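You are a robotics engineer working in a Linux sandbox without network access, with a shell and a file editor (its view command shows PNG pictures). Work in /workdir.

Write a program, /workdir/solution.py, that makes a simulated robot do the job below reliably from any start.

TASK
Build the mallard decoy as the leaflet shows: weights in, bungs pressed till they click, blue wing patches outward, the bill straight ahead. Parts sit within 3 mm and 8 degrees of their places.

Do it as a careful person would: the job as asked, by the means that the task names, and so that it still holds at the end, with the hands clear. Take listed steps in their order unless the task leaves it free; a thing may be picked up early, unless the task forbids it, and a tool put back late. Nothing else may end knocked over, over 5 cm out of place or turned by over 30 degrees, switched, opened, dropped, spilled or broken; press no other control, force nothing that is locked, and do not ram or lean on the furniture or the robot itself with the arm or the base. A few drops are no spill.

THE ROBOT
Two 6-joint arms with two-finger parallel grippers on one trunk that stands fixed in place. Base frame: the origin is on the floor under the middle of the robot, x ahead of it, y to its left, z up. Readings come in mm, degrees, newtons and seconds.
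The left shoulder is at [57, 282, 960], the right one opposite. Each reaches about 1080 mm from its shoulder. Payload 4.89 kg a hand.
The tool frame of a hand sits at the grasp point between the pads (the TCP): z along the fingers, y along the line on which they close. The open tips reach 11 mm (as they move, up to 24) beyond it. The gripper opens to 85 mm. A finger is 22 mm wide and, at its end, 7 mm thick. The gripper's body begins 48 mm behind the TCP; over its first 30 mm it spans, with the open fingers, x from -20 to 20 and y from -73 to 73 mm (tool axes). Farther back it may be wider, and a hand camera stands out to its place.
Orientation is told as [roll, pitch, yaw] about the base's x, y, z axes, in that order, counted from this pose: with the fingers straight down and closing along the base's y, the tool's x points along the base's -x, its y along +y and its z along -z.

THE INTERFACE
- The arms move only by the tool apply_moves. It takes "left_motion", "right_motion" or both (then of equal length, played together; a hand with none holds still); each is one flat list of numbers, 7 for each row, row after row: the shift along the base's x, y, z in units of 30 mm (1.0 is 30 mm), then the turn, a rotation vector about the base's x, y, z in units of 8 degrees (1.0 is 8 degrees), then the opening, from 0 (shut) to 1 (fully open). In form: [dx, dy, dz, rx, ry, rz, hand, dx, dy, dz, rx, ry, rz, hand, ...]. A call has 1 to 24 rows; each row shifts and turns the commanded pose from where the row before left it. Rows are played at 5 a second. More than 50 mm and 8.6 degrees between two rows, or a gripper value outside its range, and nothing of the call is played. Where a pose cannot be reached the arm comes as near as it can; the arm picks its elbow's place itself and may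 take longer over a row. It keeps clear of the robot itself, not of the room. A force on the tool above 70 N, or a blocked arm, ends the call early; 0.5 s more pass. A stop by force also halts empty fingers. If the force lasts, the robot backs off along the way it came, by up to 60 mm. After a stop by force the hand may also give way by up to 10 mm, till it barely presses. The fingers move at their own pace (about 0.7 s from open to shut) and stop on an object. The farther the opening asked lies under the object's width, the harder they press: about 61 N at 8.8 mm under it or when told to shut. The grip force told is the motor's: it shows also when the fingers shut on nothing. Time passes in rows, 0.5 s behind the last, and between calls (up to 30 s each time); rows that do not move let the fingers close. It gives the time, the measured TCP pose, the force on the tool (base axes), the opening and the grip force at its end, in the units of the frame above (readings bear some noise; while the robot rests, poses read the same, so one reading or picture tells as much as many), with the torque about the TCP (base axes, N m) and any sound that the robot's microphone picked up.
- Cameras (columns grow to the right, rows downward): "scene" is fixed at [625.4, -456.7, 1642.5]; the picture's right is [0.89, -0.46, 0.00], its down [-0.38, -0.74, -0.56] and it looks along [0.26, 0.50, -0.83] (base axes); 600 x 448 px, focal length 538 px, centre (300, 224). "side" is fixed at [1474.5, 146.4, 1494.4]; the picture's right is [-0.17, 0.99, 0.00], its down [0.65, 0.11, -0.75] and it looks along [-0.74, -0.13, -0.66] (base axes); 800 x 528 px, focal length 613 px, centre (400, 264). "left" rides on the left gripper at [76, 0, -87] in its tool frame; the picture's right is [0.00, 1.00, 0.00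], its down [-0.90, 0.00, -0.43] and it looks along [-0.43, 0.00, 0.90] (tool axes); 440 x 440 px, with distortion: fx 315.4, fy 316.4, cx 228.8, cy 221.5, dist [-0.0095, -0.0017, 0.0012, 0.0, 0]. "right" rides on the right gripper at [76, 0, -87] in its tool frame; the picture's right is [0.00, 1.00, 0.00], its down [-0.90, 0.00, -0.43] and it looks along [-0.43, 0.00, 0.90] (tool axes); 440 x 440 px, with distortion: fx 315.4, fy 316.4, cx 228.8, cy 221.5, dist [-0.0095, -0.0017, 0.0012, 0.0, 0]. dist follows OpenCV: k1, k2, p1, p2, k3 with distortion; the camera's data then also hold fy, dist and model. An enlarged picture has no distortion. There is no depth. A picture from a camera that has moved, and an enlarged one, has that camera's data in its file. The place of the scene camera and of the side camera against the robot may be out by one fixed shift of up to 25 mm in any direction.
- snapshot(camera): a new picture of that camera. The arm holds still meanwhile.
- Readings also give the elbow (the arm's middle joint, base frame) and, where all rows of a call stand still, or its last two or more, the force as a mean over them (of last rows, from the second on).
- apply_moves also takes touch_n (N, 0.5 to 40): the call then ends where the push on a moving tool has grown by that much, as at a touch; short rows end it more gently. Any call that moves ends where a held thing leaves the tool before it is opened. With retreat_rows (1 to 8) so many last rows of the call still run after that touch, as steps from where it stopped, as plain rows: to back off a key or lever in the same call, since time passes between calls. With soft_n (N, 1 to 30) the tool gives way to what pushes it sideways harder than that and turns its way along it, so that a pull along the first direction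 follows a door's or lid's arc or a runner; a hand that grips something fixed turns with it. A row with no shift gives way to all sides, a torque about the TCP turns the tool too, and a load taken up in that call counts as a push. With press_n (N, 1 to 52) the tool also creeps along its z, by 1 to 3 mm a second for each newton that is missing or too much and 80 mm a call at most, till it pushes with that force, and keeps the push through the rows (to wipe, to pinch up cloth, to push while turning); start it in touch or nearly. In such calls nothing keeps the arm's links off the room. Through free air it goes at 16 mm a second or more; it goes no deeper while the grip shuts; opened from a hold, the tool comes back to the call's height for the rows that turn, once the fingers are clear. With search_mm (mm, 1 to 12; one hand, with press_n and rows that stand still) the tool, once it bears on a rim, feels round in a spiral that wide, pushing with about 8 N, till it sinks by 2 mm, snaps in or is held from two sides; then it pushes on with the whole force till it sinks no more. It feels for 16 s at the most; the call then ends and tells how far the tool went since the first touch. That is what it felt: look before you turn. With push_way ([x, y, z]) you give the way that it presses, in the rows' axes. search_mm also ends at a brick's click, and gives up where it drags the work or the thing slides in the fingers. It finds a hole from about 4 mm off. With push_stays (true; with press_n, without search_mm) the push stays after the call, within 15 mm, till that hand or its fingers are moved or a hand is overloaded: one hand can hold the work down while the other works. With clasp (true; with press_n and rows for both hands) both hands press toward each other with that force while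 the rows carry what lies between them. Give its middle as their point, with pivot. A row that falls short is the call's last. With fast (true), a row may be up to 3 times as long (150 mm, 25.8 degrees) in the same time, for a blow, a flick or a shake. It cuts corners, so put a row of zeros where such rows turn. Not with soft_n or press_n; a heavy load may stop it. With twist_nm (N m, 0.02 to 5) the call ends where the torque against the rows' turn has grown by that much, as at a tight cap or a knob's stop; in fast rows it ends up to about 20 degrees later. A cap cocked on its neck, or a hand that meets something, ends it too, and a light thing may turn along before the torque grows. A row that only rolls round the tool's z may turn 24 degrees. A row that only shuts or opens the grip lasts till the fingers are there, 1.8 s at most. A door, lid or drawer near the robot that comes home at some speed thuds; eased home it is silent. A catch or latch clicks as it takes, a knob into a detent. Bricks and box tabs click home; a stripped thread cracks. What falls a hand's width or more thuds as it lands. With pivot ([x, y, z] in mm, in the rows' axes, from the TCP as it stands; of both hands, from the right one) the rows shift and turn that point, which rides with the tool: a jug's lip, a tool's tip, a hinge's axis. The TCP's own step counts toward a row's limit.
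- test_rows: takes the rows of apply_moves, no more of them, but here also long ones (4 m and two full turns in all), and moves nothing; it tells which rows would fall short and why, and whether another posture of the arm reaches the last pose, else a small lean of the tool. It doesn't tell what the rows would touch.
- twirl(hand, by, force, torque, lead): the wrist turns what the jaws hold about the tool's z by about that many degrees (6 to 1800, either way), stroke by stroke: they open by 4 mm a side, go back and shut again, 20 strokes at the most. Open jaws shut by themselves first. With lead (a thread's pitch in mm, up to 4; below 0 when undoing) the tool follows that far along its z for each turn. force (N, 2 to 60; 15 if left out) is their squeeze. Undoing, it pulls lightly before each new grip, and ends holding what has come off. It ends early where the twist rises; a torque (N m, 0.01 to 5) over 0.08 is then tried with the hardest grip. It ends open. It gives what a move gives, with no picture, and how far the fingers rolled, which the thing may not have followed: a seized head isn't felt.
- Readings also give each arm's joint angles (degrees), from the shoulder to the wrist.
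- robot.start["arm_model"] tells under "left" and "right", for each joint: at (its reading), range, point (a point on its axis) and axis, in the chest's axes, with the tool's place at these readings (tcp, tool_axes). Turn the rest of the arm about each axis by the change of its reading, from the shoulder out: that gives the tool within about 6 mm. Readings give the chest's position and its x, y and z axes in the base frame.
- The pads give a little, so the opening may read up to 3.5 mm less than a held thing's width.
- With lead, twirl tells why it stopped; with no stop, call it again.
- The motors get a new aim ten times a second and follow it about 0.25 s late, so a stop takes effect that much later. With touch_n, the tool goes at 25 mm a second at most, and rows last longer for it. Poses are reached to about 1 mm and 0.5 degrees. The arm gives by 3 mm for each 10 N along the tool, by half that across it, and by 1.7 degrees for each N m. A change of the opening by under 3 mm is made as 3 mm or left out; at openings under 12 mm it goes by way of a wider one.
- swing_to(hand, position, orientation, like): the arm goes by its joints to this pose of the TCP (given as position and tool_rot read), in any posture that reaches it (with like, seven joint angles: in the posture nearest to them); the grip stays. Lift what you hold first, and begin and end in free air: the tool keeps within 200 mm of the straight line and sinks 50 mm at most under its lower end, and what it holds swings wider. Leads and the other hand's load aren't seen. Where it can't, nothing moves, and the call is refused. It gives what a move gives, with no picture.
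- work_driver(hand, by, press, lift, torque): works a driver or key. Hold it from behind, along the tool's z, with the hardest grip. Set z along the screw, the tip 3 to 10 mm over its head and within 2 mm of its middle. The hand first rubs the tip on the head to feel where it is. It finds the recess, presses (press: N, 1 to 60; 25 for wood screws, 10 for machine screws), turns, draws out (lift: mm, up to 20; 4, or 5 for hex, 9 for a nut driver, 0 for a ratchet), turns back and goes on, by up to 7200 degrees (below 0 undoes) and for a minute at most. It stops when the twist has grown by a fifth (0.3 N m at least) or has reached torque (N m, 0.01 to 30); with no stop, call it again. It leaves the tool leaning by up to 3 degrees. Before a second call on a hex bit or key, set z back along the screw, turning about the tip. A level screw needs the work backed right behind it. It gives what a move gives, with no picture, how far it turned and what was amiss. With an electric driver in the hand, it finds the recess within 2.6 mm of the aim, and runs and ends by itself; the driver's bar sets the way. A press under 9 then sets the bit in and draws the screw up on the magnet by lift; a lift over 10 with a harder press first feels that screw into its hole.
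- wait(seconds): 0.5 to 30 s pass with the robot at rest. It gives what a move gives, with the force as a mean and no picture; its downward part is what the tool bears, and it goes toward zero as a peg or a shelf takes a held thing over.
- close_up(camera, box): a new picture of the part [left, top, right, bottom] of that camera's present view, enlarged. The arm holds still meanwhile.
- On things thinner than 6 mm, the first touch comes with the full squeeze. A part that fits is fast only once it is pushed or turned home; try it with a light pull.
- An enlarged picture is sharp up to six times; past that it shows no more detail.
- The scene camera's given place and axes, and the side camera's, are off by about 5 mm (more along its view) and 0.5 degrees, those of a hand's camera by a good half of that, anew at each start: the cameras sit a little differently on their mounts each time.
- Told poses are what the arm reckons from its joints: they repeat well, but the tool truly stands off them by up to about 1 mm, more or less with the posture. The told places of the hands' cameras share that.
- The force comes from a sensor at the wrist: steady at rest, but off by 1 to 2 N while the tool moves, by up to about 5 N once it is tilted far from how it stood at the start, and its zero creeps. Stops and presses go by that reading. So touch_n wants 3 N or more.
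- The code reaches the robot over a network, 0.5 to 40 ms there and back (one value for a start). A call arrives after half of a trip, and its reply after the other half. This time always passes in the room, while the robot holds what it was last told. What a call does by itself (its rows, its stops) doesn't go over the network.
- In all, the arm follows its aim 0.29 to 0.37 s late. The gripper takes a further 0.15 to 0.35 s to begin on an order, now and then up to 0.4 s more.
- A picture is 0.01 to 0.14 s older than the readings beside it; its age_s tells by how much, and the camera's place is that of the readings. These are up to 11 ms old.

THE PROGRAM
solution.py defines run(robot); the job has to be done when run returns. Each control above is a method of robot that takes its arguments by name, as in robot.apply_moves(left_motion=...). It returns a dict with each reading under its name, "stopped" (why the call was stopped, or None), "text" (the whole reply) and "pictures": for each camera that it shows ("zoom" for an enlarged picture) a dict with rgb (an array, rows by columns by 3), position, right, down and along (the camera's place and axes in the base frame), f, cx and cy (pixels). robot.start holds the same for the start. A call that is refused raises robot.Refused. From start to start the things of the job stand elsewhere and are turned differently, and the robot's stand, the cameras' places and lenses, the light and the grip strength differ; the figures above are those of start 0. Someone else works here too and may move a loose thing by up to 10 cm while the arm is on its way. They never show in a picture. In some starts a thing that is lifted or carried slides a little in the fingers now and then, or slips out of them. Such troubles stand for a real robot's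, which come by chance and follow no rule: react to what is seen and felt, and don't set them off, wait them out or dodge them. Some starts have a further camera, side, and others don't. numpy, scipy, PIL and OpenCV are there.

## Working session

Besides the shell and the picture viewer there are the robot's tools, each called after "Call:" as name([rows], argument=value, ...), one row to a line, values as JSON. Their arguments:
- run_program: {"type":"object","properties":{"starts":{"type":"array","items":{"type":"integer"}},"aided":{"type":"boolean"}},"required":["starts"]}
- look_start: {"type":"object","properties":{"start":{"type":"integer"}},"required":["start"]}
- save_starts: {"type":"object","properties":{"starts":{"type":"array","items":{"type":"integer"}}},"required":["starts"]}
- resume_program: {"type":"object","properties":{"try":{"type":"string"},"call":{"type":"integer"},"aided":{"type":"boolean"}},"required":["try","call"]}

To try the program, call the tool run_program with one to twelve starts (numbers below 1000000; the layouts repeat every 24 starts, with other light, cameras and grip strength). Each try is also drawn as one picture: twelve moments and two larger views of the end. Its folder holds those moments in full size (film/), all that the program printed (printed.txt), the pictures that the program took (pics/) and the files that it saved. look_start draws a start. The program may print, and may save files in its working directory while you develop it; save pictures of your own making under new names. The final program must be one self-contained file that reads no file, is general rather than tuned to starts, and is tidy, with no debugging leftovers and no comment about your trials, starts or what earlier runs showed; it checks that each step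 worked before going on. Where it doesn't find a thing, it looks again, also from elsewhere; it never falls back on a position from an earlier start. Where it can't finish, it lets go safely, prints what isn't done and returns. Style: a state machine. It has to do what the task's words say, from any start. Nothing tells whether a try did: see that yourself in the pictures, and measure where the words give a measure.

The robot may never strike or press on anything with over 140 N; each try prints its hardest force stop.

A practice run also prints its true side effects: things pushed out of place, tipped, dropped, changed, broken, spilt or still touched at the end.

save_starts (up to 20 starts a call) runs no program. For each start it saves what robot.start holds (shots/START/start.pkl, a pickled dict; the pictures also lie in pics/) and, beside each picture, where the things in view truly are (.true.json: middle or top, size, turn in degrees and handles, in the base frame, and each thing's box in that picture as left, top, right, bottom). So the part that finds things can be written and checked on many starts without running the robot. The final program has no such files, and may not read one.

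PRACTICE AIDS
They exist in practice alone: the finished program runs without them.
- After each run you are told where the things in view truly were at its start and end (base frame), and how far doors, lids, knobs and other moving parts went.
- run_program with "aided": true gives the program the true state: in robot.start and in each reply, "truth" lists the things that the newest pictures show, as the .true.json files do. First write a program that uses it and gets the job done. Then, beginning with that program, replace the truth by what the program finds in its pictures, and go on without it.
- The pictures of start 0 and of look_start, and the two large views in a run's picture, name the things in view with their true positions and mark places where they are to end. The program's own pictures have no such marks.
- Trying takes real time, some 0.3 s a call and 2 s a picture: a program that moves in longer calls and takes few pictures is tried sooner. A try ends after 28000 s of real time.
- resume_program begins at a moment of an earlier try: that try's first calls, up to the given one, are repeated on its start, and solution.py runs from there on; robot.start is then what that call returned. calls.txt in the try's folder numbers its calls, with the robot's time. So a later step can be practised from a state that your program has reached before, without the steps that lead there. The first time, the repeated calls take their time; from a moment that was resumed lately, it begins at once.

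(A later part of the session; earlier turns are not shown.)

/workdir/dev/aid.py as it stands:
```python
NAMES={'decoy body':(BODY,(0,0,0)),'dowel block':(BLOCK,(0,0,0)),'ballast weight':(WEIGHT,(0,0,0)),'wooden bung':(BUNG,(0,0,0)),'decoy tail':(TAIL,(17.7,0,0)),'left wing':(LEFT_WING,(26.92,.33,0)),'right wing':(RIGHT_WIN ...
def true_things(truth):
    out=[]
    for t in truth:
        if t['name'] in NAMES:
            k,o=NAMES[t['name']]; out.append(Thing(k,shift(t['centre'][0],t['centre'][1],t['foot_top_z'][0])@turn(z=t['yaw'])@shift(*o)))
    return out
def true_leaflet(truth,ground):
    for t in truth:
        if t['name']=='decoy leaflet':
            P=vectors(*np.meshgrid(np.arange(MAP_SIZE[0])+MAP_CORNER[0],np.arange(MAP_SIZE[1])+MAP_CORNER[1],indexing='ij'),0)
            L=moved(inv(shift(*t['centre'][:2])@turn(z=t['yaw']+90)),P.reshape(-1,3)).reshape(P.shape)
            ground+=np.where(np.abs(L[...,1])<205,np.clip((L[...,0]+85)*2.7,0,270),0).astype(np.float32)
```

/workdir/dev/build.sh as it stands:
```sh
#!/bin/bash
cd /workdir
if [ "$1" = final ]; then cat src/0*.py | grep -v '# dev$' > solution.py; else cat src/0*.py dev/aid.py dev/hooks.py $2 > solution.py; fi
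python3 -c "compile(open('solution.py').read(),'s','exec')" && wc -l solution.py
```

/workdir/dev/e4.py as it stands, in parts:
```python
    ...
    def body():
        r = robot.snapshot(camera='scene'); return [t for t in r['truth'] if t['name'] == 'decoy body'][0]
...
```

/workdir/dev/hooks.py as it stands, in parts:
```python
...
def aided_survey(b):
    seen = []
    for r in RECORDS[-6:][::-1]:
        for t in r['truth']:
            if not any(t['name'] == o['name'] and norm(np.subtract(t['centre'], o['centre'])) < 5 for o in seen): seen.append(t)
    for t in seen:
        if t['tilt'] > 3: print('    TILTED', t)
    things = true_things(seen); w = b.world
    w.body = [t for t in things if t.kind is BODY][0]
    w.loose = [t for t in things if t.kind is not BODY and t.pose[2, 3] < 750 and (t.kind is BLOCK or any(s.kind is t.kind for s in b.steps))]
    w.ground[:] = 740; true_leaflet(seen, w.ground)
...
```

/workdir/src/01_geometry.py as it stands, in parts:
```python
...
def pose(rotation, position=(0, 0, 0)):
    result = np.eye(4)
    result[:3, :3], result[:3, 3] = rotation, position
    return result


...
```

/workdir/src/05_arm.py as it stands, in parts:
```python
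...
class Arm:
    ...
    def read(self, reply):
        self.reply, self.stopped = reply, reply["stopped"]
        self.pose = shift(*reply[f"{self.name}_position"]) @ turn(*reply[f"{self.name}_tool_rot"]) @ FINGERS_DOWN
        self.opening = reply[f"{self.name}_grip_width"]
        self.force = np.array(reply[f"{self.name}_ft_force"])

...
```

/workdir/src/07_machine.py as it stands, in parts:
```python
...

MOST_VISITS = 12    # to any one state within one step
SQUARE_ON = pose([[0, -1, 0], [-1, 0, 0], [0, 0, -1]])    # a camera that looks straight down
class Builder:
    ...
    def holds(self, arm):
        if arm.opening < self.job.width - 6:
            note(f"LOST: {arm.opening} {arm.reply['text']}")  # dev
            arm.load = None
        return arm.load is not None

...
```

Call:
run_program(starts=[5], aided=true)

```text
start 5: the program ran to its end; ended at 602 s after 272 calls; force stops 0; side effects: none; picture: runs/011_start5/film.png
truly, at the start (base frame, mm): decoy body middle [854.0, 1.0, 775.0], turned -94.0 degrees; ballast weight middle [776.0, 363.0, 755.0], turned -20.0 degrees; left wing middle [724.0, -391.0, 754.0], turned 14.0 degrees; ballast weight middle [967.0, 152.0, 755.0], turned 119.0 degrees; right wing middle [872.0, -260.0, 754.0], turned 85.0 degrees; decoy tail middle [874.0, 205.0, 756.0], turned -162.0 degrees; neck dowel middle [702.0, -149.0, 771.0], turned -91.0 degrees; neck ring middle [728.0, 182.0, 744.0], turned -139.0 degrees; decoy head middle [682.0, -236.0, 772.0], turned -157.0 degrees; wooden bung middle [876.0, 283.0, 749.0], turned -153.0 degrees; wooden bung middle [965.0, 202.0, 749.0], turned 54.0 degrees; dowel block middle [702.0, -149.0, 750.0], turned -91.0 degrees
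truly, at the end (base frame, mm): decoy body middle [854.0, 1.0, 775.0], turned -94.0 degrees; ballast weight middle [884.0, -17.0, 775.0], turned -3.0 degrees; left wing middle [724.0, -391.0, 754.0], turned 14.0 degrees; ballast weight middle [863.0, 31.0, 816.0], turned 38.0 degrees; right wing middle [872.0, -260.0, 754.0], turned 85.0 degrees; decoy tail middle [874.0, 205.0, 756.0], turned -162.0 degrees; neck dowel middle [702.0, -149.0, 771.0], turned -91.0 degrees; neck ring middle [728.0, 182.0, 744.0], turned -139.0 degrees; decoy head middle [682.0, -236.0, 772.0], turned -157.0 degrees; wooden bung middle [876.0, 283.0, 749.0], turned -153.0 degrees; wooden bung middle [965.0, 202.0, 749.0], turned 54.0 degrees; dowel block middle [702.0, -149.0, 750.0], turned -91.0 degrees; decoy leaflet middle [1181.0, 48.0, 873.0], turned -80.0 degrees
6.0, -364.0, 1368.0]
left joints allow a turn about the tool's z of: [90.0, -260.0]
chest position: [0.2, -0.3, 959.9]
chest axes: [[1.0, 0.0, 0.0], [0.0, 1.0, 0.0001], [0.0, -0.0001, 1.0]]
stopped in row 15 (left hand): the held thing left the tool; the commanded pose is now the measured one
== SURVEY weight   [call 58 t 102.8 cpu 7]
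    #17 survey
    #18 survey
    #19 survey
    #20 survey
    #21 survey
    #22 survey
== PLAN weight   [call 74 t 139.1 cpu 8]
== SURVEY weight   [call 74 t 139.1 cpu 8]
    #23 survey
    #24 survey
    #25 survey
    #26 survey
    #27 survey
    #28 survey
== PLAN weight   [call 92 t 181.2 cpu 9]
== SURVEY weight   [call 92 t 181.2 cpu 9]
    #29 survey
    #30 survey
    #31 survey
    #32 survey
    #33 survey
    #34 survey
== PLAN weight   [call 110 t 223.3 cpu 10]
== SURVEY weight   [call 110 t 223.3 cpu 10]
    #35 survey
    #36 survey
    #37 survey
    #38 survey
    #39 survey
    #40 survey
== PLAN weight   [call 128 t 265.5 cpu 11]
== SURVEY weight   [call 128 t 265.5 cpu 11]
    #41 survey
    #42 survey
    #43 survey
    #44 survey
    #45 survey
    #46 survey
== PLAN weight   [call 146 t 307.4 cpu 12]
== SURVEY weight   [call 146 t 307.4 cpu 12]
    #47 survey
    #48 survey
    #49 survey
    #50 survey
    #51 survey
    #52 survey
== PLAN weight   [call 164 t 349.6 cpu 12]
== SURVEY weight   [call 164 t 349.6 cpu 12]
    #53 survey
    #54 survey
    #55 survey
    #56 survey
    #57 survey
    #58 survey
== PLAN weight   [call 182 t 391.6 cpu 13]
== SURVEY weight   [call 182 t 391.6 cpu 13]
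    #59 survey
    #60 survey
    #61 survey
    #62 survey
    #63 survey
    #64 survey
== PLAN weight   [call 200 t 433.7 cpu 14]
== SURVEY weight   [call 200 t 433.7 cpu 14]
    #65 survey
    #66 survey
    #67 survey
    #68 survey
    #69 survey
    #70 survey
== PLAN weight   [call 218 t 475.9 cpu 15]
== SURVEY weight   [call 218 t 475.9 cpu 15]
    #71 survey
    #72 survey
    #73 survey
    #74 survey
    #75 survey
    #76 survey
== PLAN weight   [call 236 t 518.1 cpu 16]
== SURVEY weight   [call 236 t 518.1 cpu 16]
    #77 survey
    #78 survey
    #79 survey
    #80 survey
    #81 survey
    #82 survey
== PLAN weight   [call 254 t 560.2 cpu 17]
== SURVEY weight   [call 254 t 560.2 cpu 17]
    #83 survey
    #84 survey
    #85 survey
    #86 survey
    #87 survey
    #88 survey
== GIVE_UP weight   [call 272 t 602.4 cpu 17]
Not done: weight, bung, bung, tail, left wing, right wing, dowel, ring, head
```

```bash
cd /workdir; grep -v -e 'load: snug' -e survey runs/011_start5/printed.txt | cut -c1-200 | sed -n '32,220p'
```

```text
    shut: 17.6 of 17.5 force [ 0.4 -0.2  0.4] [-0.55  0.55 -0.35  0.21  0.06 -0.39]
== CARRY weight   [call 56 t 98.9 cpu 7]
      !! stopped: stopped in row 15 (left hand): the held thing left the tool; the commanded pose is now the measured one
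    carried: stopped in row 15 (left hand): the held thing left the tool; the commanded pose is now the measured one 0.0
    LOST: 0.0 time_s: 102.8
left_position: [835.4, 1.9, 882.9]
left_tool_rot: [-0.6, -13.9, -101.2]
left_ft_force: [0.2, 0.8, 0.1]
left_ft_torque: [-0.1, 0.05, 0.0]
left_grip_width: 0.0
left_gripper_force: 34.3
left_joint angles: [15.7, 60.3, 0.0, 37.6, 98.4, 76.1, -85.5]
left_elbow: [413.1, 313.2, 1171.1]
right_position: [450.2, -449.4, 1079.0]
right_tool_rot: [0.5, 0.4, -0.2]
right_ft_force: [-0.4, -0.5, -0.8]
right_ft_torque: [0.08, -0.06, 0.01]
right_grip_width: 85.1
right_gripper_force: 0.1
right_joint angles: [-24.5, -16.4, 0.0, 113.0, 96.1, 89.7, -24.3]
right_elbow: [-46.0, -364.0, 1368.0]
left joints allow a turn about the tool's z of: [90.0, -260.0]
chest position: [0.2, -0.3, 959.9]
chest axes: [[1.0, 0.0, 0.0], [0.0, 1.0, 0.0001], [0.0, -0.0001, 1.0]]
stopped in row 15 (left hand): the held thing left the tool; the commanded pose is now the measured one
== SURVEY weight   [call 58 t 102.8 cpu 7]
== PLAN weight   [call 74 t 139.1 cpu 8]
== SURVEY weight   [call 74 t 139.1 cpu 8]
== PLAN weight   [call 92 t 181.2 cpu 9]
== SURVEY weight   [call 92 t 181.2 cpu 9]
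== PLAN weight   [call 110 t 223.3 cpu 10]
== SURVEY weight   [call 110 t 223.3 cpu 10]
== PLAN weight   [call 128 t 265.5 cpu 11]
== SURVEY weight   [call 128 t 265.5 cpu 11]
== PLAN weight   [call 146 t 307.4 cpu 12]
== SURVEY weight   [call 146 t 307.4 cpu 12]
== PLAN weight   [call 164 t 349.6 cpu 12]
== SURVEY weight   [call 164 t 349.6 cpu 12]
== PLAN weight   [call 182 t 391.6 cpu 13]
== SURVEY weight   [call 182 t 391.6 cpu 13]
== PLAN weight   [call 200 t 433.7 cpu 14]
== SURVEY weight   [call 200 t 433.7 cpu 14]
== PLAN weight   [call 218 t 475.9 cpu 15]
== SURVEY weight   [call 218 t 475.9 cpu 15]
== PLAN weight   [call 236 t 518.1 cpu 16]
== SURVEY weight   [call 236 t 518.1 cpu 16]
== PLAN weight   [call 254 t 560.2 cpu 17]
== SURVEY weight   [call 254 t 560.2 cpu 17]
== GIVE_UP weight   [call 272 t 602.4 cpu 17]
Not done: weight, bung, bung, tail, left wing, right wing, dowel, ring, head
```

```bash
cd /workdir; python3 - <<'EOF'
p='dev/hooks.py'; s=open(p).read()
s=s.replace("""    for t in seen:
        if t['tilt'] > 3: print('    TILTED', t)
""","""    for t in seen:
        if t['tilt'] > 3 and t['name'] in NAMES: print('    TILTED', t); raise RuntimeError('tilted')
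""")
s=s.replace("t.pose[2, 3] < 750 and (","not any(st.kind is t.kind and norm((inv(w.body.pose) @ t.pose)[:2, 3] - st.place) < 4 for st in w.seated) and (")
open(p,'w').write(s)
p='src/07_machine.py'; s=open(p).read()
s=s.replace("""{arm.opening} {arm.reply['text']}")""","""{arm.opening} at {arm.pose[:3, 3]}")""").replace("MOST_VISITS = 12","MOST_VISITS = 6")
open(p,'w').write(s)
EOF
dev/build.sh
```

```text
1294 solution.py
```

Call:
run_program(starts=[5,9,14,4], aided=true)

```text
start 5: the program ran to its end; ended at 452 s after 268 calls; force stops 0; side effects: none; picture: runs/012_start5/film.png
truly, at the start (base frame, mm): decoy body middle [854.0, 1.0, 775.0], turned -94.0 degrees; ballast weight middle [776.0, 363.0, 755.0], turned -20.0 degrees; left wing middle [724.0, -391.0, 754.0], turned 14.0 degrees; ballast weight middle [967.0, 152.0, 755.0], turned 119.0 degrees; right wing middle [872.0, -260.0, 754.0], turned 85.0 degrees; decoy tail middle [874.0, 205.0, 756.0], turned -162.0 degrees; neck dowel middle [702.0, -149.0, 771.0], turned -91.0 degrees; neck ring middle [728.0, 182.0, 744.0], turned -139.0 degrees; decoy head middle [682.0, -236.0, 772.0], turned -157.0 degrees; wooden bung middle [876.0, 283.0, 749.0], turned -153.0 degrees; wooden bung middle [965.0, 202.0, 749.0], turned 54.0 degrees; dowel block middle [702.0, -149.0, 750.0], turned -91.0 degrees
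truly, at the end (base frame, mm): decoy body middle [855.0, 1.0, 775.0], turned -94.0 degrees; ballast weight middle [885.0, -17.0, 775.0], turned -33.0 degrees; left wing middle [887.0, 11.0, 817.0], turned -93.0 degrees; ballast weight middle [823.0, -12.0, 775.0], turned 31.0 degrees; right wing middle [825.0, 15.0, 814.0], turned -94.0 degrees; decoy tail middle [862.0, 113.0, 816.0], turned -94.0 degrees; neck dowel middle [849.0, -85.0, 820.0], turned -94.0 degrees; neck ring middle [849.0, -85.0, 805.0], turned -93.0 degrees; decoy head middle [846.0, -114.0, 856.0], turned -95.0 degrees; wooden bung middle [885.0, -17.0, 806.0], turned -48.0 degrees; wooden bung middle [823.0, -12.0, 802.0], turned -72.0 degrees
 228 t 388.3 cpu 27]
    over: [-0.42 -0.3  30.71 -0.23 -0.13  0.13]
    seat: touched True height 0.71 want 0.0 F [ 0.9 -0.2  0.6]
    press 15: F [-3.7 -1.  14.8] z 826.8 []
      after: F [-2.3 -0.8 14.2] z 826.8
      after: F [-1.6  0.1  8.7] z 826.8
      after: F [ 1.9 -1.   6.6] z 826.8
    #86 load: snug 0.80 [ 0.    0.01 -0.03  0.15  0.04  0.01] slid 0.80 [ 0.01  0.01 -0.04  0.17  0.05  0.05] n 622
    #87 body: 0.80 n 35 [-0.35  0.24  0.01  0.    0.    0.14]
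    seated at [-0.27 -0.27  0.5   0.09 -0.12 -0.06]
== CHECK ring   [call 240 t 405.7 cpu 27]
    #88 body: 0.59 n 139 [-1.2  -0.53  0.98  0.02  0.01  0.04]
    #89 check: 0.78 n 503 [ 1.24  0.1  -0.36 -0.   -0.43  0.  ]
== PLAN head   [call 241 t 405.7 cpu 28]
    plan right final True cost 0.0 part [ 709.62 -224.28  740.     -0.     -0.   -157.  ] grip [  8.5   -0.01  44.4    0.     0.   180.  ]
== FETCH head   [call 241 t 405.7 cpu 32]
    #90 fetch: 0.95 n 183 [-0.34 -0.74  0.01 -0.01  0.02  0.42]
== GRASP head   [call 243 t 413.6 cpu 32]
    at grasp: off [-0.17 -0.03  0.4  -0.29 -0.28 -0.28] force [ 0.2 -1.5  0.5]
    shut: 44.8 of 44.1 force [ 0.  -1.6  0.5] [-0.18 -0.03  0.1  -0.39 -0.28 -0.28]
== CARRY head   [call 246 t 421.1 cpu 32]
    #91 load: snug 0.76 [ 0.24  0.05  0.    0.17  0.11 -0.02] slid 0.85 [ 0.55 -0.09 -0.21  0.84 -1.21  0.13] n 174
    carried: None 44.8
== ALIGN head   [call 248 t 425.4 cpu 33]
    #92 body: 0.74 n 124 [-0.73 -0.16 -0.29  0.   -0.   -0.8 ]
    #93 load: snug 0.84 [ 0.11  0.   -0.1  -0.15  0.38  0.03] slid 0.86 [ 0.15  0.1  -0.45 -0.53 -0.03 -0.09] n 175
    #94 body: 0.93 n 81 [ 0.11 -0.17 -0.11 -0.   -0.    0.04]
    align off 0.42 0.32
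== SEAT head   [call 251 t 427.1 cpu 33]
    over: [-0.25  0.21 31.58  0.01  0.21 -0.19]
    seat: touched True height 23.06 want 9.000000000000007 F [ 0.5 -1.2  0.9]
    press 15: F [-1.5 -4.  14.2] z 868.7 []
      after: F [-1.5 -3.7 14.1] z 868.7
      after: F [ 1.2 -2.   8.9] z 868.6
      after: F [ 1.2 -1.5  6.9] z 868.6
    #95 load: snug 0.85 [ 0.14 -0.04 -0.37 -0.05  0.38  0.04] slid 0.85 [ 0.14 -0.06 -0.4   0.07  0.46  0.08] n 177
    #96 body: 0.93 n 81 [-0.05 -0.12  0.18 -0.    0.    0.03]
    seated at [ 0.14  0.86 22.94  0.   -0.13 -0.18]
== CHECK head   [call 263 t 442.5 cpu 33]
    #97 body: 0.81 n 113 [ 0.42  0.42  0.17  0.01 -0.   -0.06]
    #98 check: 0.79 n 170 [ 0.28  0.51 12.5  -0.32 -1.13 -0.08]
== PLAN    [call 264 t 442.5 cpu 33]
== FINISH    [call 264 t 442.5 cpu 33]
The decoy is built.

start 9: the program ran to its end; ended at 557 s after 350 calls; force stops 0; side effects: none; picture: runs/012_start9/film.png
truly, at the start (base frame, mm): decoy body middle [850.0, -76.0, 775.0], turned 81.0 degrees; ballast weight middle [640.0, 52.0, 755.0], turned -110.0 degrees; left wing middle [722.0, -396.0, 754.0], turned 92.0 degrees; ballast weight middle [972.0, 170.0, 755.0], turned 4.0 degrees; right wing middle [800.0, -399.0, 754.0], turned -104.0 degrees; decoy tail middle [741.0, 241.0, 756.0], turned 168.0 degrees; neck dowel middle [696.0, -216.0, 771.0], turned -104.0 degrees; neck ring middle [869.0, 178.0, 744.0], turned 140.0 degrees; decoy head middle [683.0, -73.0, 772.0], turned -165.0 degrees; wooden bung middle [681.0, 144.0, 749.0], turned 176.0 degrees; wooden bung middle [933.0, 244.0, 749.0], turned 14.0 degrees; dowel block middle [696.0, -216.0, 750.0], turned -104.0 degrees
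truly, at the end (base frame, mm): decoy body middle [852.0, -76.0, 775.0], turned 81.0 degrees; ballast weight middle [824.0, -56.0, 775.0], turned 95.0 degrees; left wing middle [820.0, -83.0, 814.0], turned 81.0 degrees; ballast weight middle [885.0, -65.0, 775.0], turned -1.0 degrees; right wing middle [881.0, -92.0, 814.0], turned 81.0 degrees; decoy tail middle [834.0, -187.0, 816.0], turned 81.0 degrees; neck dowel middle [866.0, 9.0, 817.0], turned -70.0 degrees; neck ring middle [867.0, 10.0, 805.0], turned -9.0 degrees; decoy head middle [871.0, 39.0, 852.0], turned 81.0 degrees; wooden bung middle [824.0, -56.0, 802.0], turned 80.0 degrees; wooden bung middle [885.0, -66.0, 802.0], turned 21.0 degrees
7 cpu 35]
    over: [ -0.14   0.42  30.62   0.29  -0.   -89.95]
    seat: touched True height 2.02 want 0.0 F [0.  0.8 1.2]
    press 15: F [-6.4  4.2 16. ] z 826.3 []
      after: F [-6.3  4.7 16.7] z 826.2
      after: F [-2.2  2.9  9.8] z 826.2
      after: F [-1.5  1.8  7.5] z 826.2
    #109 load: snug 0.80 [ 0.04  0.04 -0.25  0.26 -0.2  -0.06] slid 0.80 [ 0.07  0.04 -0.29  0.27 -0.17 -0.04] n 658
    #110 body: 0.79 n 70 [ 0.38 -0.82  0.88 -0.03  0.02  0.25]
    seated at [ -0.25   1.03   1.21  -0.05  -0.11 -90.25]
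== CHECK ring   [call 319 t 500.7 cpu 35]
    #111 body: 0.71 n 150 [-0.05  0.13 -0.17 -0.   -0.   -0.21]
    #112 check: 0.84 n 522 [-0.25  0.99  1.56  0.01 -0.09  0.  ]
== PLAN head   [call 320 t 500.7 cpu 36]
    plan right final True cost 1.0 part [ 711.98  -65.24  740.     -0.     -0.   -165.  ] grip [  7.66  -0.01  45.38 -23.49   0.   178.46]
== FETCH head   [call 320 t 500.7 cpu 41]
    #113 fetch: 0.82 n 180 [ 0.22  0.96 -0.72 -0.   -0.04  0.29]
== GRASP head   [call 325 t 519.8 cpu 42]
    at grasp: off [ 0.29  0.59 -0.27  0.03 -0.24 -0.11] force [-0.1  0.  -0.1]
    shut: 44.8 of 44.1 force [ 0.  -0.1  0.2] [ 0.27  0.66 -0.69  0.03 -0.24 -0.11]
== CARRY head   [call 328 t 526.7 cpu 42]
    #114 load: snug 0.74 [ 0.23  0.32  0.12  0.29 -0.06  0.35] slid 0.84 [ 0.55  0.41  0.12  0.85 -0.8   0.42] n 169
    carried: None 44.8
== ALIGN head   [call 330 t 532.1 cpu 42]
    #115 body: 0.98 n 55 [-3.41  0.86  0.22  0.    0.    0.25]
    #116 load: snug 0.75 [-0.2   0.09 -0.53 -0.    0.41 -0.08] slid 0.79 [-0.29  0.05 -0.56  0.42  0.63  0.13] n 169
    #117 body: 0.98 n 59 [0.33 0.   0.57 0.   0.   0.07]
    align off 1.29 0.50
== SEAT head   [call 333 t 533.6 cpu 42]
    over: [-0.24  0.54 31.48  0.37 -0.1  -0.19]
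    seat: touched True height 22.87 want 9.000000000000007 F [0.  0.4 0.9]
    press 15: F [-0.7  0.4 12.9] z 866.7 []
      after: F [-1.2  0.6 12.7] z 866.6
      after: F [-0.5  0.4  7.4] z 866.6
      after: F [-0.5  0.3  7.2] z 866.6
    #118 load: snug 0.81 [-0.25  0.04  0.04 -0.05 -0.34 -0.03] slid 0.77 [ 0.01  0.03 -0.13 -0.01 -1.02 -0.01] n 173
    #119 body: 0.97 n 58 [-0.07  0.03  0.42 -0.    0.    0.08]
    seated at [ 0.36 -0.29 20.26  0.27  0.19 -0.26]
== CHECK head   [call 345 t 548.0 cpu 42]
    #120 body: 0.79 n 78 [-0.12 -0.1   0.48 -0.    0.    0.1 ]
    #121 check: 0.73 n 158 [ 0.36 -0.63  8.8   0.26  0.01 -0.08]
== PLAN    [call 346 t 548.0 cpu 43]
== FINISH    [call 346 t 548.0 cpu 43]
The decoy is built.

start 14: the program ran to its end; ended at 444 s after 256 calls; force stops 0; side effects: none; picture: runs/012_start14/film.png
truly, at the start (base frame, mm): decoy body middle [827.0, 32.0, 775.0], turned -168.0 degrees; ballast weight middle [801.0, 413.0, 755.0], turned 14.0 degrees; left wing middle [744.0, -418.0, 754.0], turned 16.0 degrees; ballast weight middle [1015.0, 166.0, 755.0], turned 150.0 degrees; right wing middle [892.0, -391.0, 754.0], turned 137.0 degrees; decoy tail middle [787.0, 292.0, 756.0], turned -65.0 degrees; neck dowel middle [841.0, -254.0, 771.0], turned -66.0 degrees; neck ring middle [893.0, 271.0, 744.0], turned -17.0 degrees; decoy head middle [971.0, -236.0, 772.0], turned -52.0 degrees; wooden bung middle [1020.0, 102.0, 749.0], turned -175.0 degrees; wooden bung middle [712.0, 234.0, 749.0], turned -25.0 degrees
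truly, at the end (base frame, mm): decoy body middle [828.0, 32.0, 775.0], turned -168.0 degrees; ballast weight middle [819.0, -1.0, 775.0], turned -170.0 degrees; left wing middle [845.0, 3.0, 814.0], turned -168.0 degrees; ballast weight middle [806.0, 59.0, 775.0], turned -158.0 degrees; right wing middle [833.0, 64.0, 821.0], turned -168.0 degrees; decoy tail middle [937.0, 55.0, 816.0], turned -168.0 degrees; neck dowel middle [743.0, 15.0, 818.0], turned -123.0 degrees; neck ring middle [742.0, 14.0, 805.0], turned -168.0 degrees; decoy head middle [713.0, 9.0, 853.0], turned -168.0 degrees; wooden bung middle [807.0, 59.0, 806.0], turned -138.0 degrees; wooden bung middle [819.0, -2.0, 802.0], turned -168.0 degrees
12] slid 0.95 [ 0.05 -0.01 -0.07 -0.21  0.1   0.46] n 686
    #82 body: 0.96 n 57 [-0.2   0.19  0.88  0.   -0.02  0.09]
    align off 0.79 0.42
== SEAT ring   [call 221 t 375.8 cpu 25]
    over: [ 0.3  -0.73 31.01 -0.58 -0.38 -0.15]
    seat: touched False height -0.29 want 0.0 F [-0.1  0.   3.3]
    #83 load: snug 0.77 [-0.    0.02 -0.09  0.09 -0.02  0.08] slid 0.76 [ 0.01  0.02 -0.11  0.1   0.01  0.51] n 686
    #84 body: 0.93 n 55 [-0.39  0.02  0.14 -0.   -0.06 -0.01]
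    seated at [ 0.27 -0.4  -0.35 -0.42 -0.27 -0.29]
== CHECK ring   [call 226 t 384.1 cpu 25]
    #85 body: 0.97 n 159 [ 0.49  0.07 -0.5   0.01 -0.02 -0.05]
    #86 check: 0.76 n 564 [-0.07 -0.22  0.28  0.04  0.01 -0.  ]
== PLAN head   [call 227 t 384.1 cpu 25]
    plan right final True cost 1.1 part [ 952.53 -212.36  740.      0.      0.    -52.  ] grip [  7.66  -0.01  45.38 -23.49   0.   178.46]
== FETCH head   [call 227 t 384.1 cpu 30]
    #87 fetch: 0.83 n 181 [ 0.37 -0.23  0.14 -0.   -0.07  0.24]
== GRASP head   [call 232 t 406.5 cpu 30]
    at grasp: off [ 0.46  0.31 -0.05  0.17  0.03 -0.25] force [ 0.7 -0.9  1.4]
    shut: 44.7 of 44.1 force [ 1.  -0.7  1.9] [ 0.44  0.19 -0.58  0.17  0.13 -0.25]
== CARRY head   [call 235 t 413.7 cpu 30]
    #88 load: snug 0.90 [-0.06  0.3   0.24  0.19  0.41  0.01] slid 0.87 [-0.13  0.29  0.32  0.22  0.59  0.04] n 173
    carried: None 44.7
== ALIGN head   [call 237 t 419.3 cpu 31]
    #89 body: 0.98 n 61 [-1.86 -0.17 -0.26  0.   -0.    0.34]
    #90 load: snug 0.71 [-0.19 -0.25  0.14 -0.16 -0.24  0.2 ] slid 0.79 [ 0.75  0.07  0.09 -0.14 -2.54 -0.11] n 175
    #91 body: 0.98 n 58 [ 0.14 -0.1  -0.15 -0.   -0.    0.08]
    align off 0.66 0.44
== SEAT head   [call 240 t 420.8 cpu 31]
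    over: [ 0.16 -1.28 30.57 -0.36 -0.39 -0.26]
    seat: touched True height 23.19 want 9.000000000000007 F [-0.7 -0.5  0.2]
    press 15: F [-1.  -1.6 13.7] z 867.9 []
      after: F [-1.1 -1.4 13.5] z 867.7
      after: F [-1.3 -0.9  7.9] z 867.6
      after: F [-0.7 -0.4  4. ] z 867.6
    #92 load: snug 0.77 [ 0.04 -0.13  0.15 -0.02 -0.69  0.15] slid 0.76 [ 0.09 -0.13  0.14 -0.03 -0.81  0.14] n 173
    #93 body: 0.98 n 58 [-0.15 -0.13 -0.1  -0.   -0.    0.02]
    seated at [ 0.54 -0.78 20.87 -0.26  0.75 -0.45]
== CHECK head   [call 251 t 434.3 cpu 31]
    #94 body: 0.78 n 78 [ 0.24  0.08  0.2   0.   -0.    0.  ]
    #95 check: 0.61 n 160 [-0.01 -0.55  7.08  0.44 -0.46 -0.7 ]
== PLAN    [call 252 t 434.3 cpu 31]
== FINISH    [call 252 t 434.3 cpu 31]
The decoy is built.

start 4: the program ran to its end; ended at 452 s after 337 calls; force stops 0; side effects: dc head is still touched; picture: runs/012_start4/film.png
truly, at the start (base frame, mm): decoy body middle [915.0, -84.0, 775.0], turned -65.0 degrees; ballast weight middle [755.0, 126.0, 755.0], turned -115.0 degrees; left wing middle [738.0, -407.0, 754.0], turned 10.0 degrees; ballast weight middle [815.0, 205.0, 755.0], turned 53.0 degrees; right wing middle [836.0, -278.0, 754.0], turned 1.0 degrees; decoy tail middle [993.0, 151.0, 756.0], turned -60.0 degrees; neck dowel middle [668.0, -118.0, 771.0], turned -95.0 degrees; neck ring middle [726.0, 20.0, 744.0], turned -34.0 degrees; decoy head middle [964.0, -391.0, 772.0], turned -12.0 degrees; wooden bung middle [763.0, 234.0, 749.0], turned -102.0 degrees; wooden bung middle [797.0, 337.0, 749.0], turned 72.0 degrees; dowel block middle [668.0, -118.0, 750.0], turned -95.0 degrees
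truly, at the end (base frame, mm): decoy body middle [918.0, -82.0, 775.0], turned -64.0 degrees; ballast weight middle [952.0, -83.0, 775.0], turned -58.0 degrees; left wing middle [942.0, -59.0, 814.0], turned -65.0 degrees; ballast weight middle [897.0, -109.0, 775.0], turned -42.0 degrees; right wing middle [885.0, -85.0, 817.0], turned -64.0 degrees; decoy tail middle [871.0, 19.0, 816.0], turned -65.0 degrees; neck dowel middle [953.0, -158.0, 815.0], turned 15.0 degrees; neck ring middle [954.0, -159.0, 808.0], turned 26.0 degrees; decoy head middle [970.0, -192.0, 857.0], turned -68.0 degrees; wooden bung middle [953.0, -83.0, 802.0], turned -124.0 degrees; wooden bung middle [897.0, -110.0, 805.0], turned -33.0 degrees; decoy leaflet middle [1179.0, -15.0, 873.0], turned -93.0 degrees; dowel block middle [668.0, -118.0, 750.0], turned -95.0 degrees
16 -0.17  0.04  0.6  -0.96 -0.08] slid 0.86 [-0.16 -0.17  0.05  0.65 -1.    0.  ] n 133
    #131 body: 0.88 n 32 [ 0.05  0.06  0.1   0.    0.   -0.  ]
    align off 19.49 27.10
    #132 load: snug 0.87 [-0.01 -0.01  0.04  0.09 -0.03  0.1 ] slid 0.89 [-0.02 -0.02  0.06  0.08 -0.03  0.11] n 133
    #133 body: 0.88 n 32 [ 0.05  0.01 -0.07 -0.    0.01  0.  ]
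    align off 19.56 27.08
    #134 load: snug 0.86 [-0.01  0.01  0.01 -0.03 -0.    0.  ] slid 0.86 [-0.01  0.01  0.01 -0.05 -0.    0.  ] n 133
    #135 body: 0.84 n 32 [-0.05  0.01  0.03 -0.    0.    0.02]
    align off 19.55 27.07
== SEAT head   [call 309 t 426.1 cpu 35]
    over: [-8.57 -1.72 54.41 -4.13 26.71 -1.03]
    seat: touched True height 34.88 want 9.000000000000007 F [0.2 0.7 1. ]
    press 15: F [ 2.7 -3.2 10.1] z 862.2 []
      after: F [ 2.8 -3.6  9.6] z 861.9
      after: F [ 3.3 -2.7  5.7] z 861.7
      after: F [ 3.  -2.8  5.5] z 861.7
    #136 load: snug 0.34 [ 0.12 -0.07  0.08  0.16  0.08 -0.04] slid 0.59 [-0.33  0.39  0.21 -0.89 12.18 -0.94] n 153
    #137 body: 0.05 n 20 [-0.1   0.02 -0.1   0.   -0.   -0.  ]
    seated at [-8.56 -2.88 34.72 -5.51 38.05  1.47]
== ALIGN head   [call 320 t 438.4 cpu 35]
    #138 body: 0.87 n 31 [-0.34 -0.27 -0.05 -0.   -0.    0.08]
    #139 load: snug 0.69 [-0.03  0.1  -0.14 -0.07 -0.22 -0.43] slid 0.76 [-0.11 -0.37 -0.25  1.93 -0.64 -0.74] n 151
    #140 body: 0.78 n 32 [-0.01 -0.04 -0.04  0.    0.   -0.02]
    align off 17.22 38.60
    #141 load: snug 0.69 [ 0.01  0.03 -0.04 -0.04 -0.05 -0.07] slid 0.76 [-0.08 -0.46 -0.12  1.99 -0.42 -0.35] n 149
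    #142 body: 0.84 n 32 [-0.07  0.01  0.08  0.   -0.   -0.01]
    align off 17.23 38.55
    #143 load: snug 0.69 [-0.    0.    0.05  0.01  0.07  0.  ] slid 0.76 [-0.12 -0.49  0.    2.04 -0.35 -0.28] n 150
    #144 body: 0.81 n 32 [-0.02 -0.04  0.01  0.    0.   -0.03]
    align off 17.29 38.61
== SEAT head   [call 327 t 441.3 cpu 35]
    over: [-10.08  -2.57  53.3   -6.11  38.13   1.69]
    seat: touched True height 42.78 want 9.000000000000007 F [-1.1 -0.1  1. ]
    press 15: F [ 2.3 -2.2  8.8] z 858.9 []
      after: F [ 2.4 -2.1  8.5] z 858.8
      after: F [ 1.9 -2.1  6.1] z 858.8
      after: F [ 1.3 -2.6  4.6] z 858.8
    #145 load: snug 0.33 [ 0.21  0.09 -0.11  0.24  0.63  0.03] slid 0.68 [-0.7  -0.45  0.1   2.38  3.91 -1.09] n 155
    #146 body: 0.05 n 21 [-0.07 -0.01 -0.08 -0.   -0.    0.  ]
    seated at [-6.96 -2.48 34.65 -7.76 42.33 -0.13]
== GIVE_UP head   [call 337 t 452.4 cpu 36]
Not done: head
```

```bash
cd /workdir; for s in 5 9 14 4; do echo "######## $s"; grep -E -e '== (SEAT|SURVEY|GIVE|SET_)|seat:|press |~~|seated at|check:|LOST|!!|set down|failed' runs/012_start$s/printed.txt | cut -c1-150 | grep -v 'check: 0.00'; done
```

```text
######## 5
== SURVEY weight   [call 16 t 12.8 cpu 2]
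== SEAT weight   [call 45 t 80.5 cpu 5]
    seat: touched False height -14.79 want -12.0 F [-0.6 -0.1 -1.1]
    seated at [ -0.32  -0.21 -14.83   0.03   0.08  60.08]
== SEAT weight   [call 61 t 104.9 cpu 7]
    seat: touched False height -14.17 want -12.0 F [0.3 0.8 0. ]
    seated at [ -0.49  -0.28 -14.27   0.13   0.15 120.35]
== SEAT bung   [call 77 t 132.9 cpu 10]
    seat: touched True height -1.71 want -9.0 F [ 0.2 -0.1  0.2]
    press 52: F [-7.9  2.7 38.9] z 825.7 []
    seated at [-0.13 -0.34 -4.97 -2.75  3.82 44.81]
    #32 check: 0.72 n 333 [ 0.29  0.64  3.8  -1.03  0.96  0.  ]
== SET_DOWN bung   [call 97 t 166.0 cpu 12]
    set down: True [710.26   0.43 739.32   0.02  -0.23  -0.22]
== SEAT bung   [call 113 t 199.2 cpu 15]
    seat: touched True height -2.18 want -9.0 F [-0.2 -0.7  0. ]
      ~~ heard: snap
    press 52: F [-11.   -6.3  42.3] z 825.5 ['heard: snap']
    seated at [ 0.42 -0.01 -9.32 -0.06 -0.67  0.29]
    #44 check: 0.84 n 253 [-0.29  0.06  0.53 -0.    0.08 -0.  ]
== SEAT tail   [call 139 t 244.6 cpu 18]
    seat: touched False height 0.40 want 0.0 F [2.1 0.2 5.2]
    seated at [-0.13 -0.07  0.28  0.11 -0.17  0.2 ]
    #53 check: 0.94 n 198 [-0.28  0.11  0.05  0.26  0.21  0.39]
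== SEAT left wing   [call 156 t 279.8 cpu 21]
    seat: touched True height 3.62 want 0.0 F [ 0.3 -0.6  0.8]
    press 15: F [-3.2 -3.2 14.8] z 830.8 []
    seated at [-0.08  0.79  3.09  0.07  0.54 -0.14]
    #62 check: 0.65 n 192 [ 1.1   0.61  3.47 -0.59  0.    0.16]
== SEAT right wing   [call 180 t 316.2 cpu 23]
    seat: touched True height 0.29 want 0.0 F [-0.8 -0.5  0.6]
    press 15: F [-4.2 -2.  14.4] z 829.3 []
    seated at [-0.01  0.21  0.17  0.02 -0.07 -0.12]
    #71 check: 0.88 n 151 [-0.16  0.31  0.35  0.01 -0.03 -0.13]
== SEAT dowel   [call 204 t 351.7 cpu 25]
    seat: touched True height -2.04 want -26.0 F [ 0.6 -0.3  0.7]
    press 15: F [-3.6 -1.3 14.6] z 851.9 []
    seated at [ 2.68  0.09 -7.63 -0.61 -1.73 -0.48]
    #80 check: 0.40 n 139 [-0.53  0.57 -0.34 -0.25 -0.39 -0.  ]
== SEAT ring   [call 228 t 388.3 cpu 27]
    seat: touched True height 0.71 want 0.0 F [ 0.9 -0.2  0.6]
    press 15: F [-3.7 -1.  14.8] z 826.8 []
    seated at [-0.27 -0.27  0.5   0.09 -0.12 -0.06]
    #89 check: 0.78 n 503 [ 1.24  0.1  -0.36 -0.   -0.43  0.  ]
== SEAT head   [call 251 t 427.1 cpu 33]
    seat: touched True height 23.06 want 9.000000000000007 F [ 0.5 -1.2  0.9]
    press 15: F [-1.5 -4.  14.2] z 868.7 []
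    seated at [ 0.14  0.86 22.94  0.   -0.13 -0.18]
    #98 check: 0.79 n 170 [ 0.28  0.51 12.5  -0.32 -1.13 -0.08]
######## 9
== SURVEY weight   [call 16 t 12.2 cpu 2]
== SEAT weight   [call 44 t 74.3 cpu 6]
    seat: touched False height -14.85 want -12.0 F [ 0.   0.3 -0.5]
    seated at [ -0.37  -0.02 -14.83  -0.19   0.48  -0.46]
== SEAT weight   [call 63 t 107.6 cpu 8]
    seat: touched False height -14.05 want -12.0 F [ 0.8 -0.1 -0.1]
    seated at [ -0.16  -0.04 -14.32  -0.    -0.26 -89.56]
== SET_DOWN bung   [call 80 t 147.6 cpu 11]
    set down: True [729.8   20.03 739.79   0.14  -0.14  -0.07]
== SET_DOWN bung   [call 92 t 166.3 cpu 14]
    set down: True [730.    19.11 739.47   0.03  -0.02  -0.03]
== SEAT bung   [call 107 t 189.3 cpu 18]
    seat: touched True height -2.84 want -9.0 F [-0.2  0.4  0. ]
      ~~ heard: snap
    press 52: F [-11.4  -5.   45.8] z 824.7 ['heard: snap']
    seated at [ 0.43 -0.07 -9.39 -0.17 -0.18 -0.95]
    #38 check: 0.83 n 254 [-0.09  0.03  0.12  0.06  0.29 -0.  ]
== SET_DOWN bung   [call 130 t 229.6 cpu 20]
    set down: True [730.04  19.79 740.01   0.26   0.21   0.05]
== SEAT bung   [call 147 t 260.1 cpu 22]
    seat: touched True height -3.02 want -9.0 F [ 0.2 -0.1 -0.3]
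      ~~ heard: snap
    press 52: F [-12.3  -5.3  44.6] z 825.4 ['heard: snap']
    seated at [  0.45  -0.56  -9.63  -0.23  -0.31 -59.66]
    #50 check: 0.81 n 283 [-0.02  0.14  0.36  0.09  0.15 -0.  ]
== SEAT tail   [call 170 t 295.6 cpu 25]
    seat: touched True height 0.32 want 0.0 F [-0.3  0.2 -0.1]
    press 15: F [ 0.   0.8 13.8] z 825.4 []
    seated at [ 0.37  0.09  0.93  0.    0.28 -0.01]
    #59 check: 0.89 n 179 [-0.65  0.13 -0.2   0.05  0.74  0.09]
== SEAT left wing   [call 194 t 333.9 cpu 28]
    seat: touched False height 0.04 want 0.0 F [-0.8 -0.2  3.8]
    seated at [-0.28  0.12  0.14  0.1   0.18 -0.06]
    #68 check: 0.92 n 195 [-0.17  0.08  0.51  0.01  0.17  0.05]
== SEAT right wing   [call 212 t 368.2 cpu 31]
    seat: touched True height 0.44 want 0.0 F [-0.1 -0.1  0.7]
    press 15: F [-2.2 -0.7 13.6] z 826.1 []
    seated at [ 0.43 -0.23  0.48 -0.16  0.31  0.1 ]
    #77 check: 0.71 n 196 [ 0.69 -0.25  0.47 -0.19  0.33  0.04]
== SEAT dowel   [call 238 t 409.5 cpu 32]
    seat: touched True height 1.99 want -26.0 F [0.4 0.3 0.5]
    press 15: F [-2.1  1.6 15.4] z 858.0 []
    seated at [  -0.3    -0.35    2.17   -0.34   -0.26 -149.62]
== SEAT dowel   [call 254 t 423.3 cpu 32]
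    seat: touched True height 2.28 want -26.0 F [0.2 0.4 1.3]
    press 15: F [-2.6  1.6 15.3] z 858.1 []
    seated at [  -0.63    0.53    2.08    0.06    0.41 -149.68]
== SEAT dowel   [call 268 t 435.8 cpu 33]
    seat: touched True height 2.03 want -26.0 F [ 0.1  0.3 -0.1]
    press 15: F [-2.4  1.5 14.8] z 857.8 []
    seated at [   0.04   -0.48    2.11    0.36    0.04 -149.63]
== SEAT dowel   [call 282 t 448.4 cpu 33]
    seat: touched True height -1.17 want -26.0 F [ 0.6  0.3 -3.4]
    press 15: F [-3.1  2.  15.1] z 851.2 []
    seated at [   0.22   -0.3    -4.61    0.29   -0.62 -149.58]
    #103 check: 0.43 n 152 [ 0.23  0.34  1.52 -0.2  -0.13  0.  ]
== SEAT ring   [call 307 t 484.7 cpu 35]
    seat: touched True height 2.02 want 0.0 F [0.  0.8 1.2]
    press 15: F [-6.4  4.2 16. ] z 826.3 []
    seated at [ -0.25   1.03   1.21  -0.05  -0.11 -90.25]
    #112 check: 0.84 n 522 [-0.25  0.99  1.56  0.01 -0.09  0.  ]
== SEAT head   [call 333 t 533.6 cpu 42]
    seat: touched True height 22.87 want 9.000000000000007 F [0.  0.4 0.9]
    press 15: F [-0.7  0.4 12.9] z 866.7 []
    seated at [ 0.36 -0.29 20.26  0.27  0.19 -0.26]
    #121 check: 0.73 n 158 [ 0.36 -0.63  8.8   0.26  0.01 -0.08]
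######## 14
== SURVEY weight   [call 16 t 12.5 cpu 3]
== SEAT weight   [call 46 t 82.8 cpu 6]
    seat: touched False height -14.39 want -12.0 F [ 0.  -0.6 -0.5]
    seated at [ -0.36  -0.15 -14.38  -0.08   0.14  -0.02]
== SEAT weight   [call 63 t 108.9 cpu 8]
    seat: touched False height -13.95 want -12.0 F [-0.2 -0.4 -0.6]
    seated at [ -0.08   0.27 -14.11   0.46  -0.06   0.05]
== SEAT bung   [call 79 t 135.5 cpu 11]
    seat: touched True height -2.86 want -9.0 F [ 0.7 -0.5 -0.5]
      ~~ heard: snap
    press 52: F [-10.    5.1  45.1] z 824.7 ['heard: snap']
    seated at [ 0.42  0.21 -9.42  0.26 -0.53  0.31]
    #32 check: 0.82 n 252 [-0.27  0.14  0.24  0.09  0.17 -0.  ]
== SEAT bung   [call 104 t 182.3 cpu 13]
    seat: touched True height -1.51 want -9.0 F [ 0.6 -0.4  0. ]
    press 52: F [-11.8   4.   38.6] z 827.4 []
    seated at [-0.01  0.26 -4.47 -3.18 -4.93 45.44]
    #41 check: 0.90 n 305 [-1.19  0.37  4.93 -0.42 -1.59  0.  ]
== SEAT tail   [call 128 t 223.2 cpu 16]
    seat: touched False height 0.61 want 0.0 F [-0.9 -0.2  5.3]
    seated at [ 0.43 -0.23  0.9  -0.11  0.14 -0.05]
    #50 check: 0.93 n 172 [ 0.42 -0.2   0.33 -0.    0.43  0.03]
== SEAT left wing   [call 148 t 265.5 cpu 18]
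    seat: touched True height 0.58 want 0.0 F [ 0.9 -0.3  2.2]
    press 15: F [-1.6 -3.3 14.3] z 827.7 []
    seated at [0.31 0.58 0.4  0.31 0.04 0.05]
    #59 check: 0.78 n 152 [0.15 0.53 0.15 0.08 0.3  0.15]
== SEAT right wing   [call 171 t 298.1 cpu 21]
    seat: touched True height 6.14 want 0.0 F [ 0.5 -0.5  0.2]
    press 15: F [-2.1 -2.2 14.4] z 832.0 []
    seated at [-0.56  0.09  5.38 -0.47  3.1   0.21]
    #68 check: 0.70 n 167 [-0.25  0.29  5.52 -0.1   0.6  -0.56]
== SEAT dowel   [call 194 t 330.7 cpu 22]
    seat: touched True height -2.36 want -26.0 F [ 2.1  1.  -1.2]
    press 15: F [ 0.4 -0.2 14.9] z 852.0 []
    seated at [ 1.59  2.03 -6.72  1.35 -2.35 45.35]
    #77 check: 0.33 n 151 [-0.78 -0.7  -3.67  0.77 -0.49  0.  ]
== SEAT ring   [call 221 t 375.8 cpu 25]
    seat: touched False height -0.29 want 0.0 F [-0.1  0.   3.3]
    seated at [ 0.27 -0.4  -0.35 -0.42 -0.27 -0.29]
    #86 check: 0.76 n 564 [-0.07 -0.22  0.28  0.04  0.01 -0.  ]
== SEAT head   [call 240 t 420.8 cpu 31]
    seat: touched True height 23.19 want 9.000000000000007 F [-0.7 -0.5  0.2]
    press 15: F [-1.  -1.6 13.7] z 867.9 []
    seated at [ 0.54 -0.78 20.87 -0.26  0.75 -0.45]
    #95 check: 0.61 n 160 [-0.01 -0.55  7.08  0.44 -0.46 -0.7 ]
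######## 4
== SURVEY weight   [call 16 t 11.7 cpu 2]
== SEAT weight   [call 44 t 72.2 cpu 5]
    seat: touched False height -14.93 want -12.0 F [0.2 0.  0.9]
    seated at [ -0.11  -0.55 -14.78  -0.3    0.34  14.74]
== SEAT weight   [call 63 t 99.7 cpu 7]
    seat: touched False height -15.72 want -12.0 F [-0.5  0.4  0.2]
    seated at [ -0.56   0.12 -15.31   0.05   0.19  29.88]
== SEAT bung   [call 80 t 127.9 cpu 10]
    seat: touched True height -2.70 want -9.0 F [ 0.4 -0.2  1.1]
      ~~ heard: snap
    press 52: F [-16.8  -8.1  44.8] z 826.9 ['heard: snap']
    seated at [  0.07   0.33  -9.24  -0.37   0.01 -60.32]
    #34 check: 0.90 n 243 [ 0.05 -0.26  0.49 -0.61  0.24  0.  ]
== SEAT bung   [call 106 t 171.5 cpu 13]
    seat: touched True height -2.18 want -9.0 F [-1.9 -0.2  0.4]
    press 52: F [-14.7   7.2  39. ] z 827.1 []
    seated at [-0.58 -0.23 -4.67 -1.27  6.36 29.59]
    #43 check: 0.56 n 286 [ 0.41  0.4   4.08 -0.1   0.29 -0.  ]
== SEAT tail   [call 129 t 203.5 cpu 16]
    seat: touched False height 0.38 want 0.0 F [-1.9 -0.3  4.7]
    seated at [-0.16  0.46  0.23 -0.14 -0.13 -0.1 ]
    #52 check: 0.69 n 243 [-0.64  0.38  0.59 -0.27  0.15 -0.08]
== SEAT left wing   [call 147 t 237.0 cpu 19]
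    seat: touched False height 0.08 want 0.0 F [-0.1 -1.2  6.9]
    seated at [ 0.    0.12  0.26 -0.15  0.01 -0.21]
    #61 check: 0.82 n 151 [-0.01 -0.06  0.64 -0.09 -0.02 -0.29]
== SEAT right wing   [call 163 t 262.8 cpu 22]
    seat: touched True height 4.46 want 0.0 F [ 0.7 -0.6  2. ]
    press 15: F [-2.3 -1.4 14. ] z 831.6 []
    seated at [-0.88  0.22  3.75  0.17  0.92 -0.23]
    #70 check: 0.87 n 197 [-0.11  0.34  4.3  -0.4  -1.07  0.37]
== SEAT dowel   [call 188 t 295.6 cpu 23]
    seat: touched True height -1.19 want -26.0 F [-0.2  0.1  0.3]
    press 15: F [-1.5 -1.4 12.9] z 853.8 []
    seated at [ 0.59  1.9  -3.94  0.86 -0.2  74.97]
    #81 check: 0.44 n 154 [ 0.18 -0.2   3.54  0.05  0.26 -0.  ]
== SEAT ring   [call 211 t 327.9 cpu 26]
    seat: touched True height 1.28 want 0.0 F [ 0.3 -0.4  2.5]
    press 15: F [-4.4 -4.  12.7] z 827.1 []
    seated at [-0.06 -0.64  1.15 -0.12 -0.24 89.82]
    #90 check: 0.75 n 514 [-0.17 -0.83  2.1  -0.11 -0.11  0.  ]
== SEAT head   [call 237 t 366.5 cpu 32]
    seat: touched True height 32.55 want 9.000000000000007 F [ 1.1 -0.2  1.6]
    press 15: F [ 0.8 -0.1 15.3] z 877.0 []
    seated at [-5.58 -1.01 35.55 -2.07 14.37  0.03]
== SEAT head   [call 255 t 381.7 cpu 33]
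    seat: touched True height 32.07 want 9.000000000000007 F [0.  0.5 1.4]
    press 15: F [-0.6  0.6 13.8] z 873.0 []
    seated at [-7.11 -0.59 35.3  -1.18 15.44 -0.38]
== SEAT head   [call 273 t 395.9 cpu 33]
    seat: touched True height 35.16 want 9.000000000000007 F [-0.5  0.2  1.8]
    press 15: F [-0.1 -0.4 13.9] z 872.3 []
    seated at [-4.98 -1.22 34.06 -1.98 15.7   0.02]
== SEAT head   [call 291 t 411.0 cpu 34]
    seat: touched True height 34.85 want 9.000000000000007 F [0.2 0.6 1.4]
    press 15: F [ 1.3 -2.  11.6] z 868.7 []
    seated at [-7.98 -1.78 35.15 -3.98 27.49 -0.21]
== SEAT head   [call 309 t 426.1 cpu 35]
    seat: touched True height 34.88 want 9.000000000000007 F [0.2 0.7 1. ]
    press 15: F [ 2.7 -3.2 10.1] z 862.2 []
    seated at [-8.56 -2.88 34.72 -5.51 38.05  1.47]
== SEAT head   [call 327 t 441.3 cpu 35]
    seat: touched True height 42.78 want 9.000000000000007 F [-1.1 -0.1  1. ]
    press 15: F [ 2.3 -2.2  8.8] z 858.9 []
    seated at [-6.96 -2.48 34.65 -7.76 42.33 -0.13]
== GIVE_UP head   [call 337 t 452.4 cpu 36]
```

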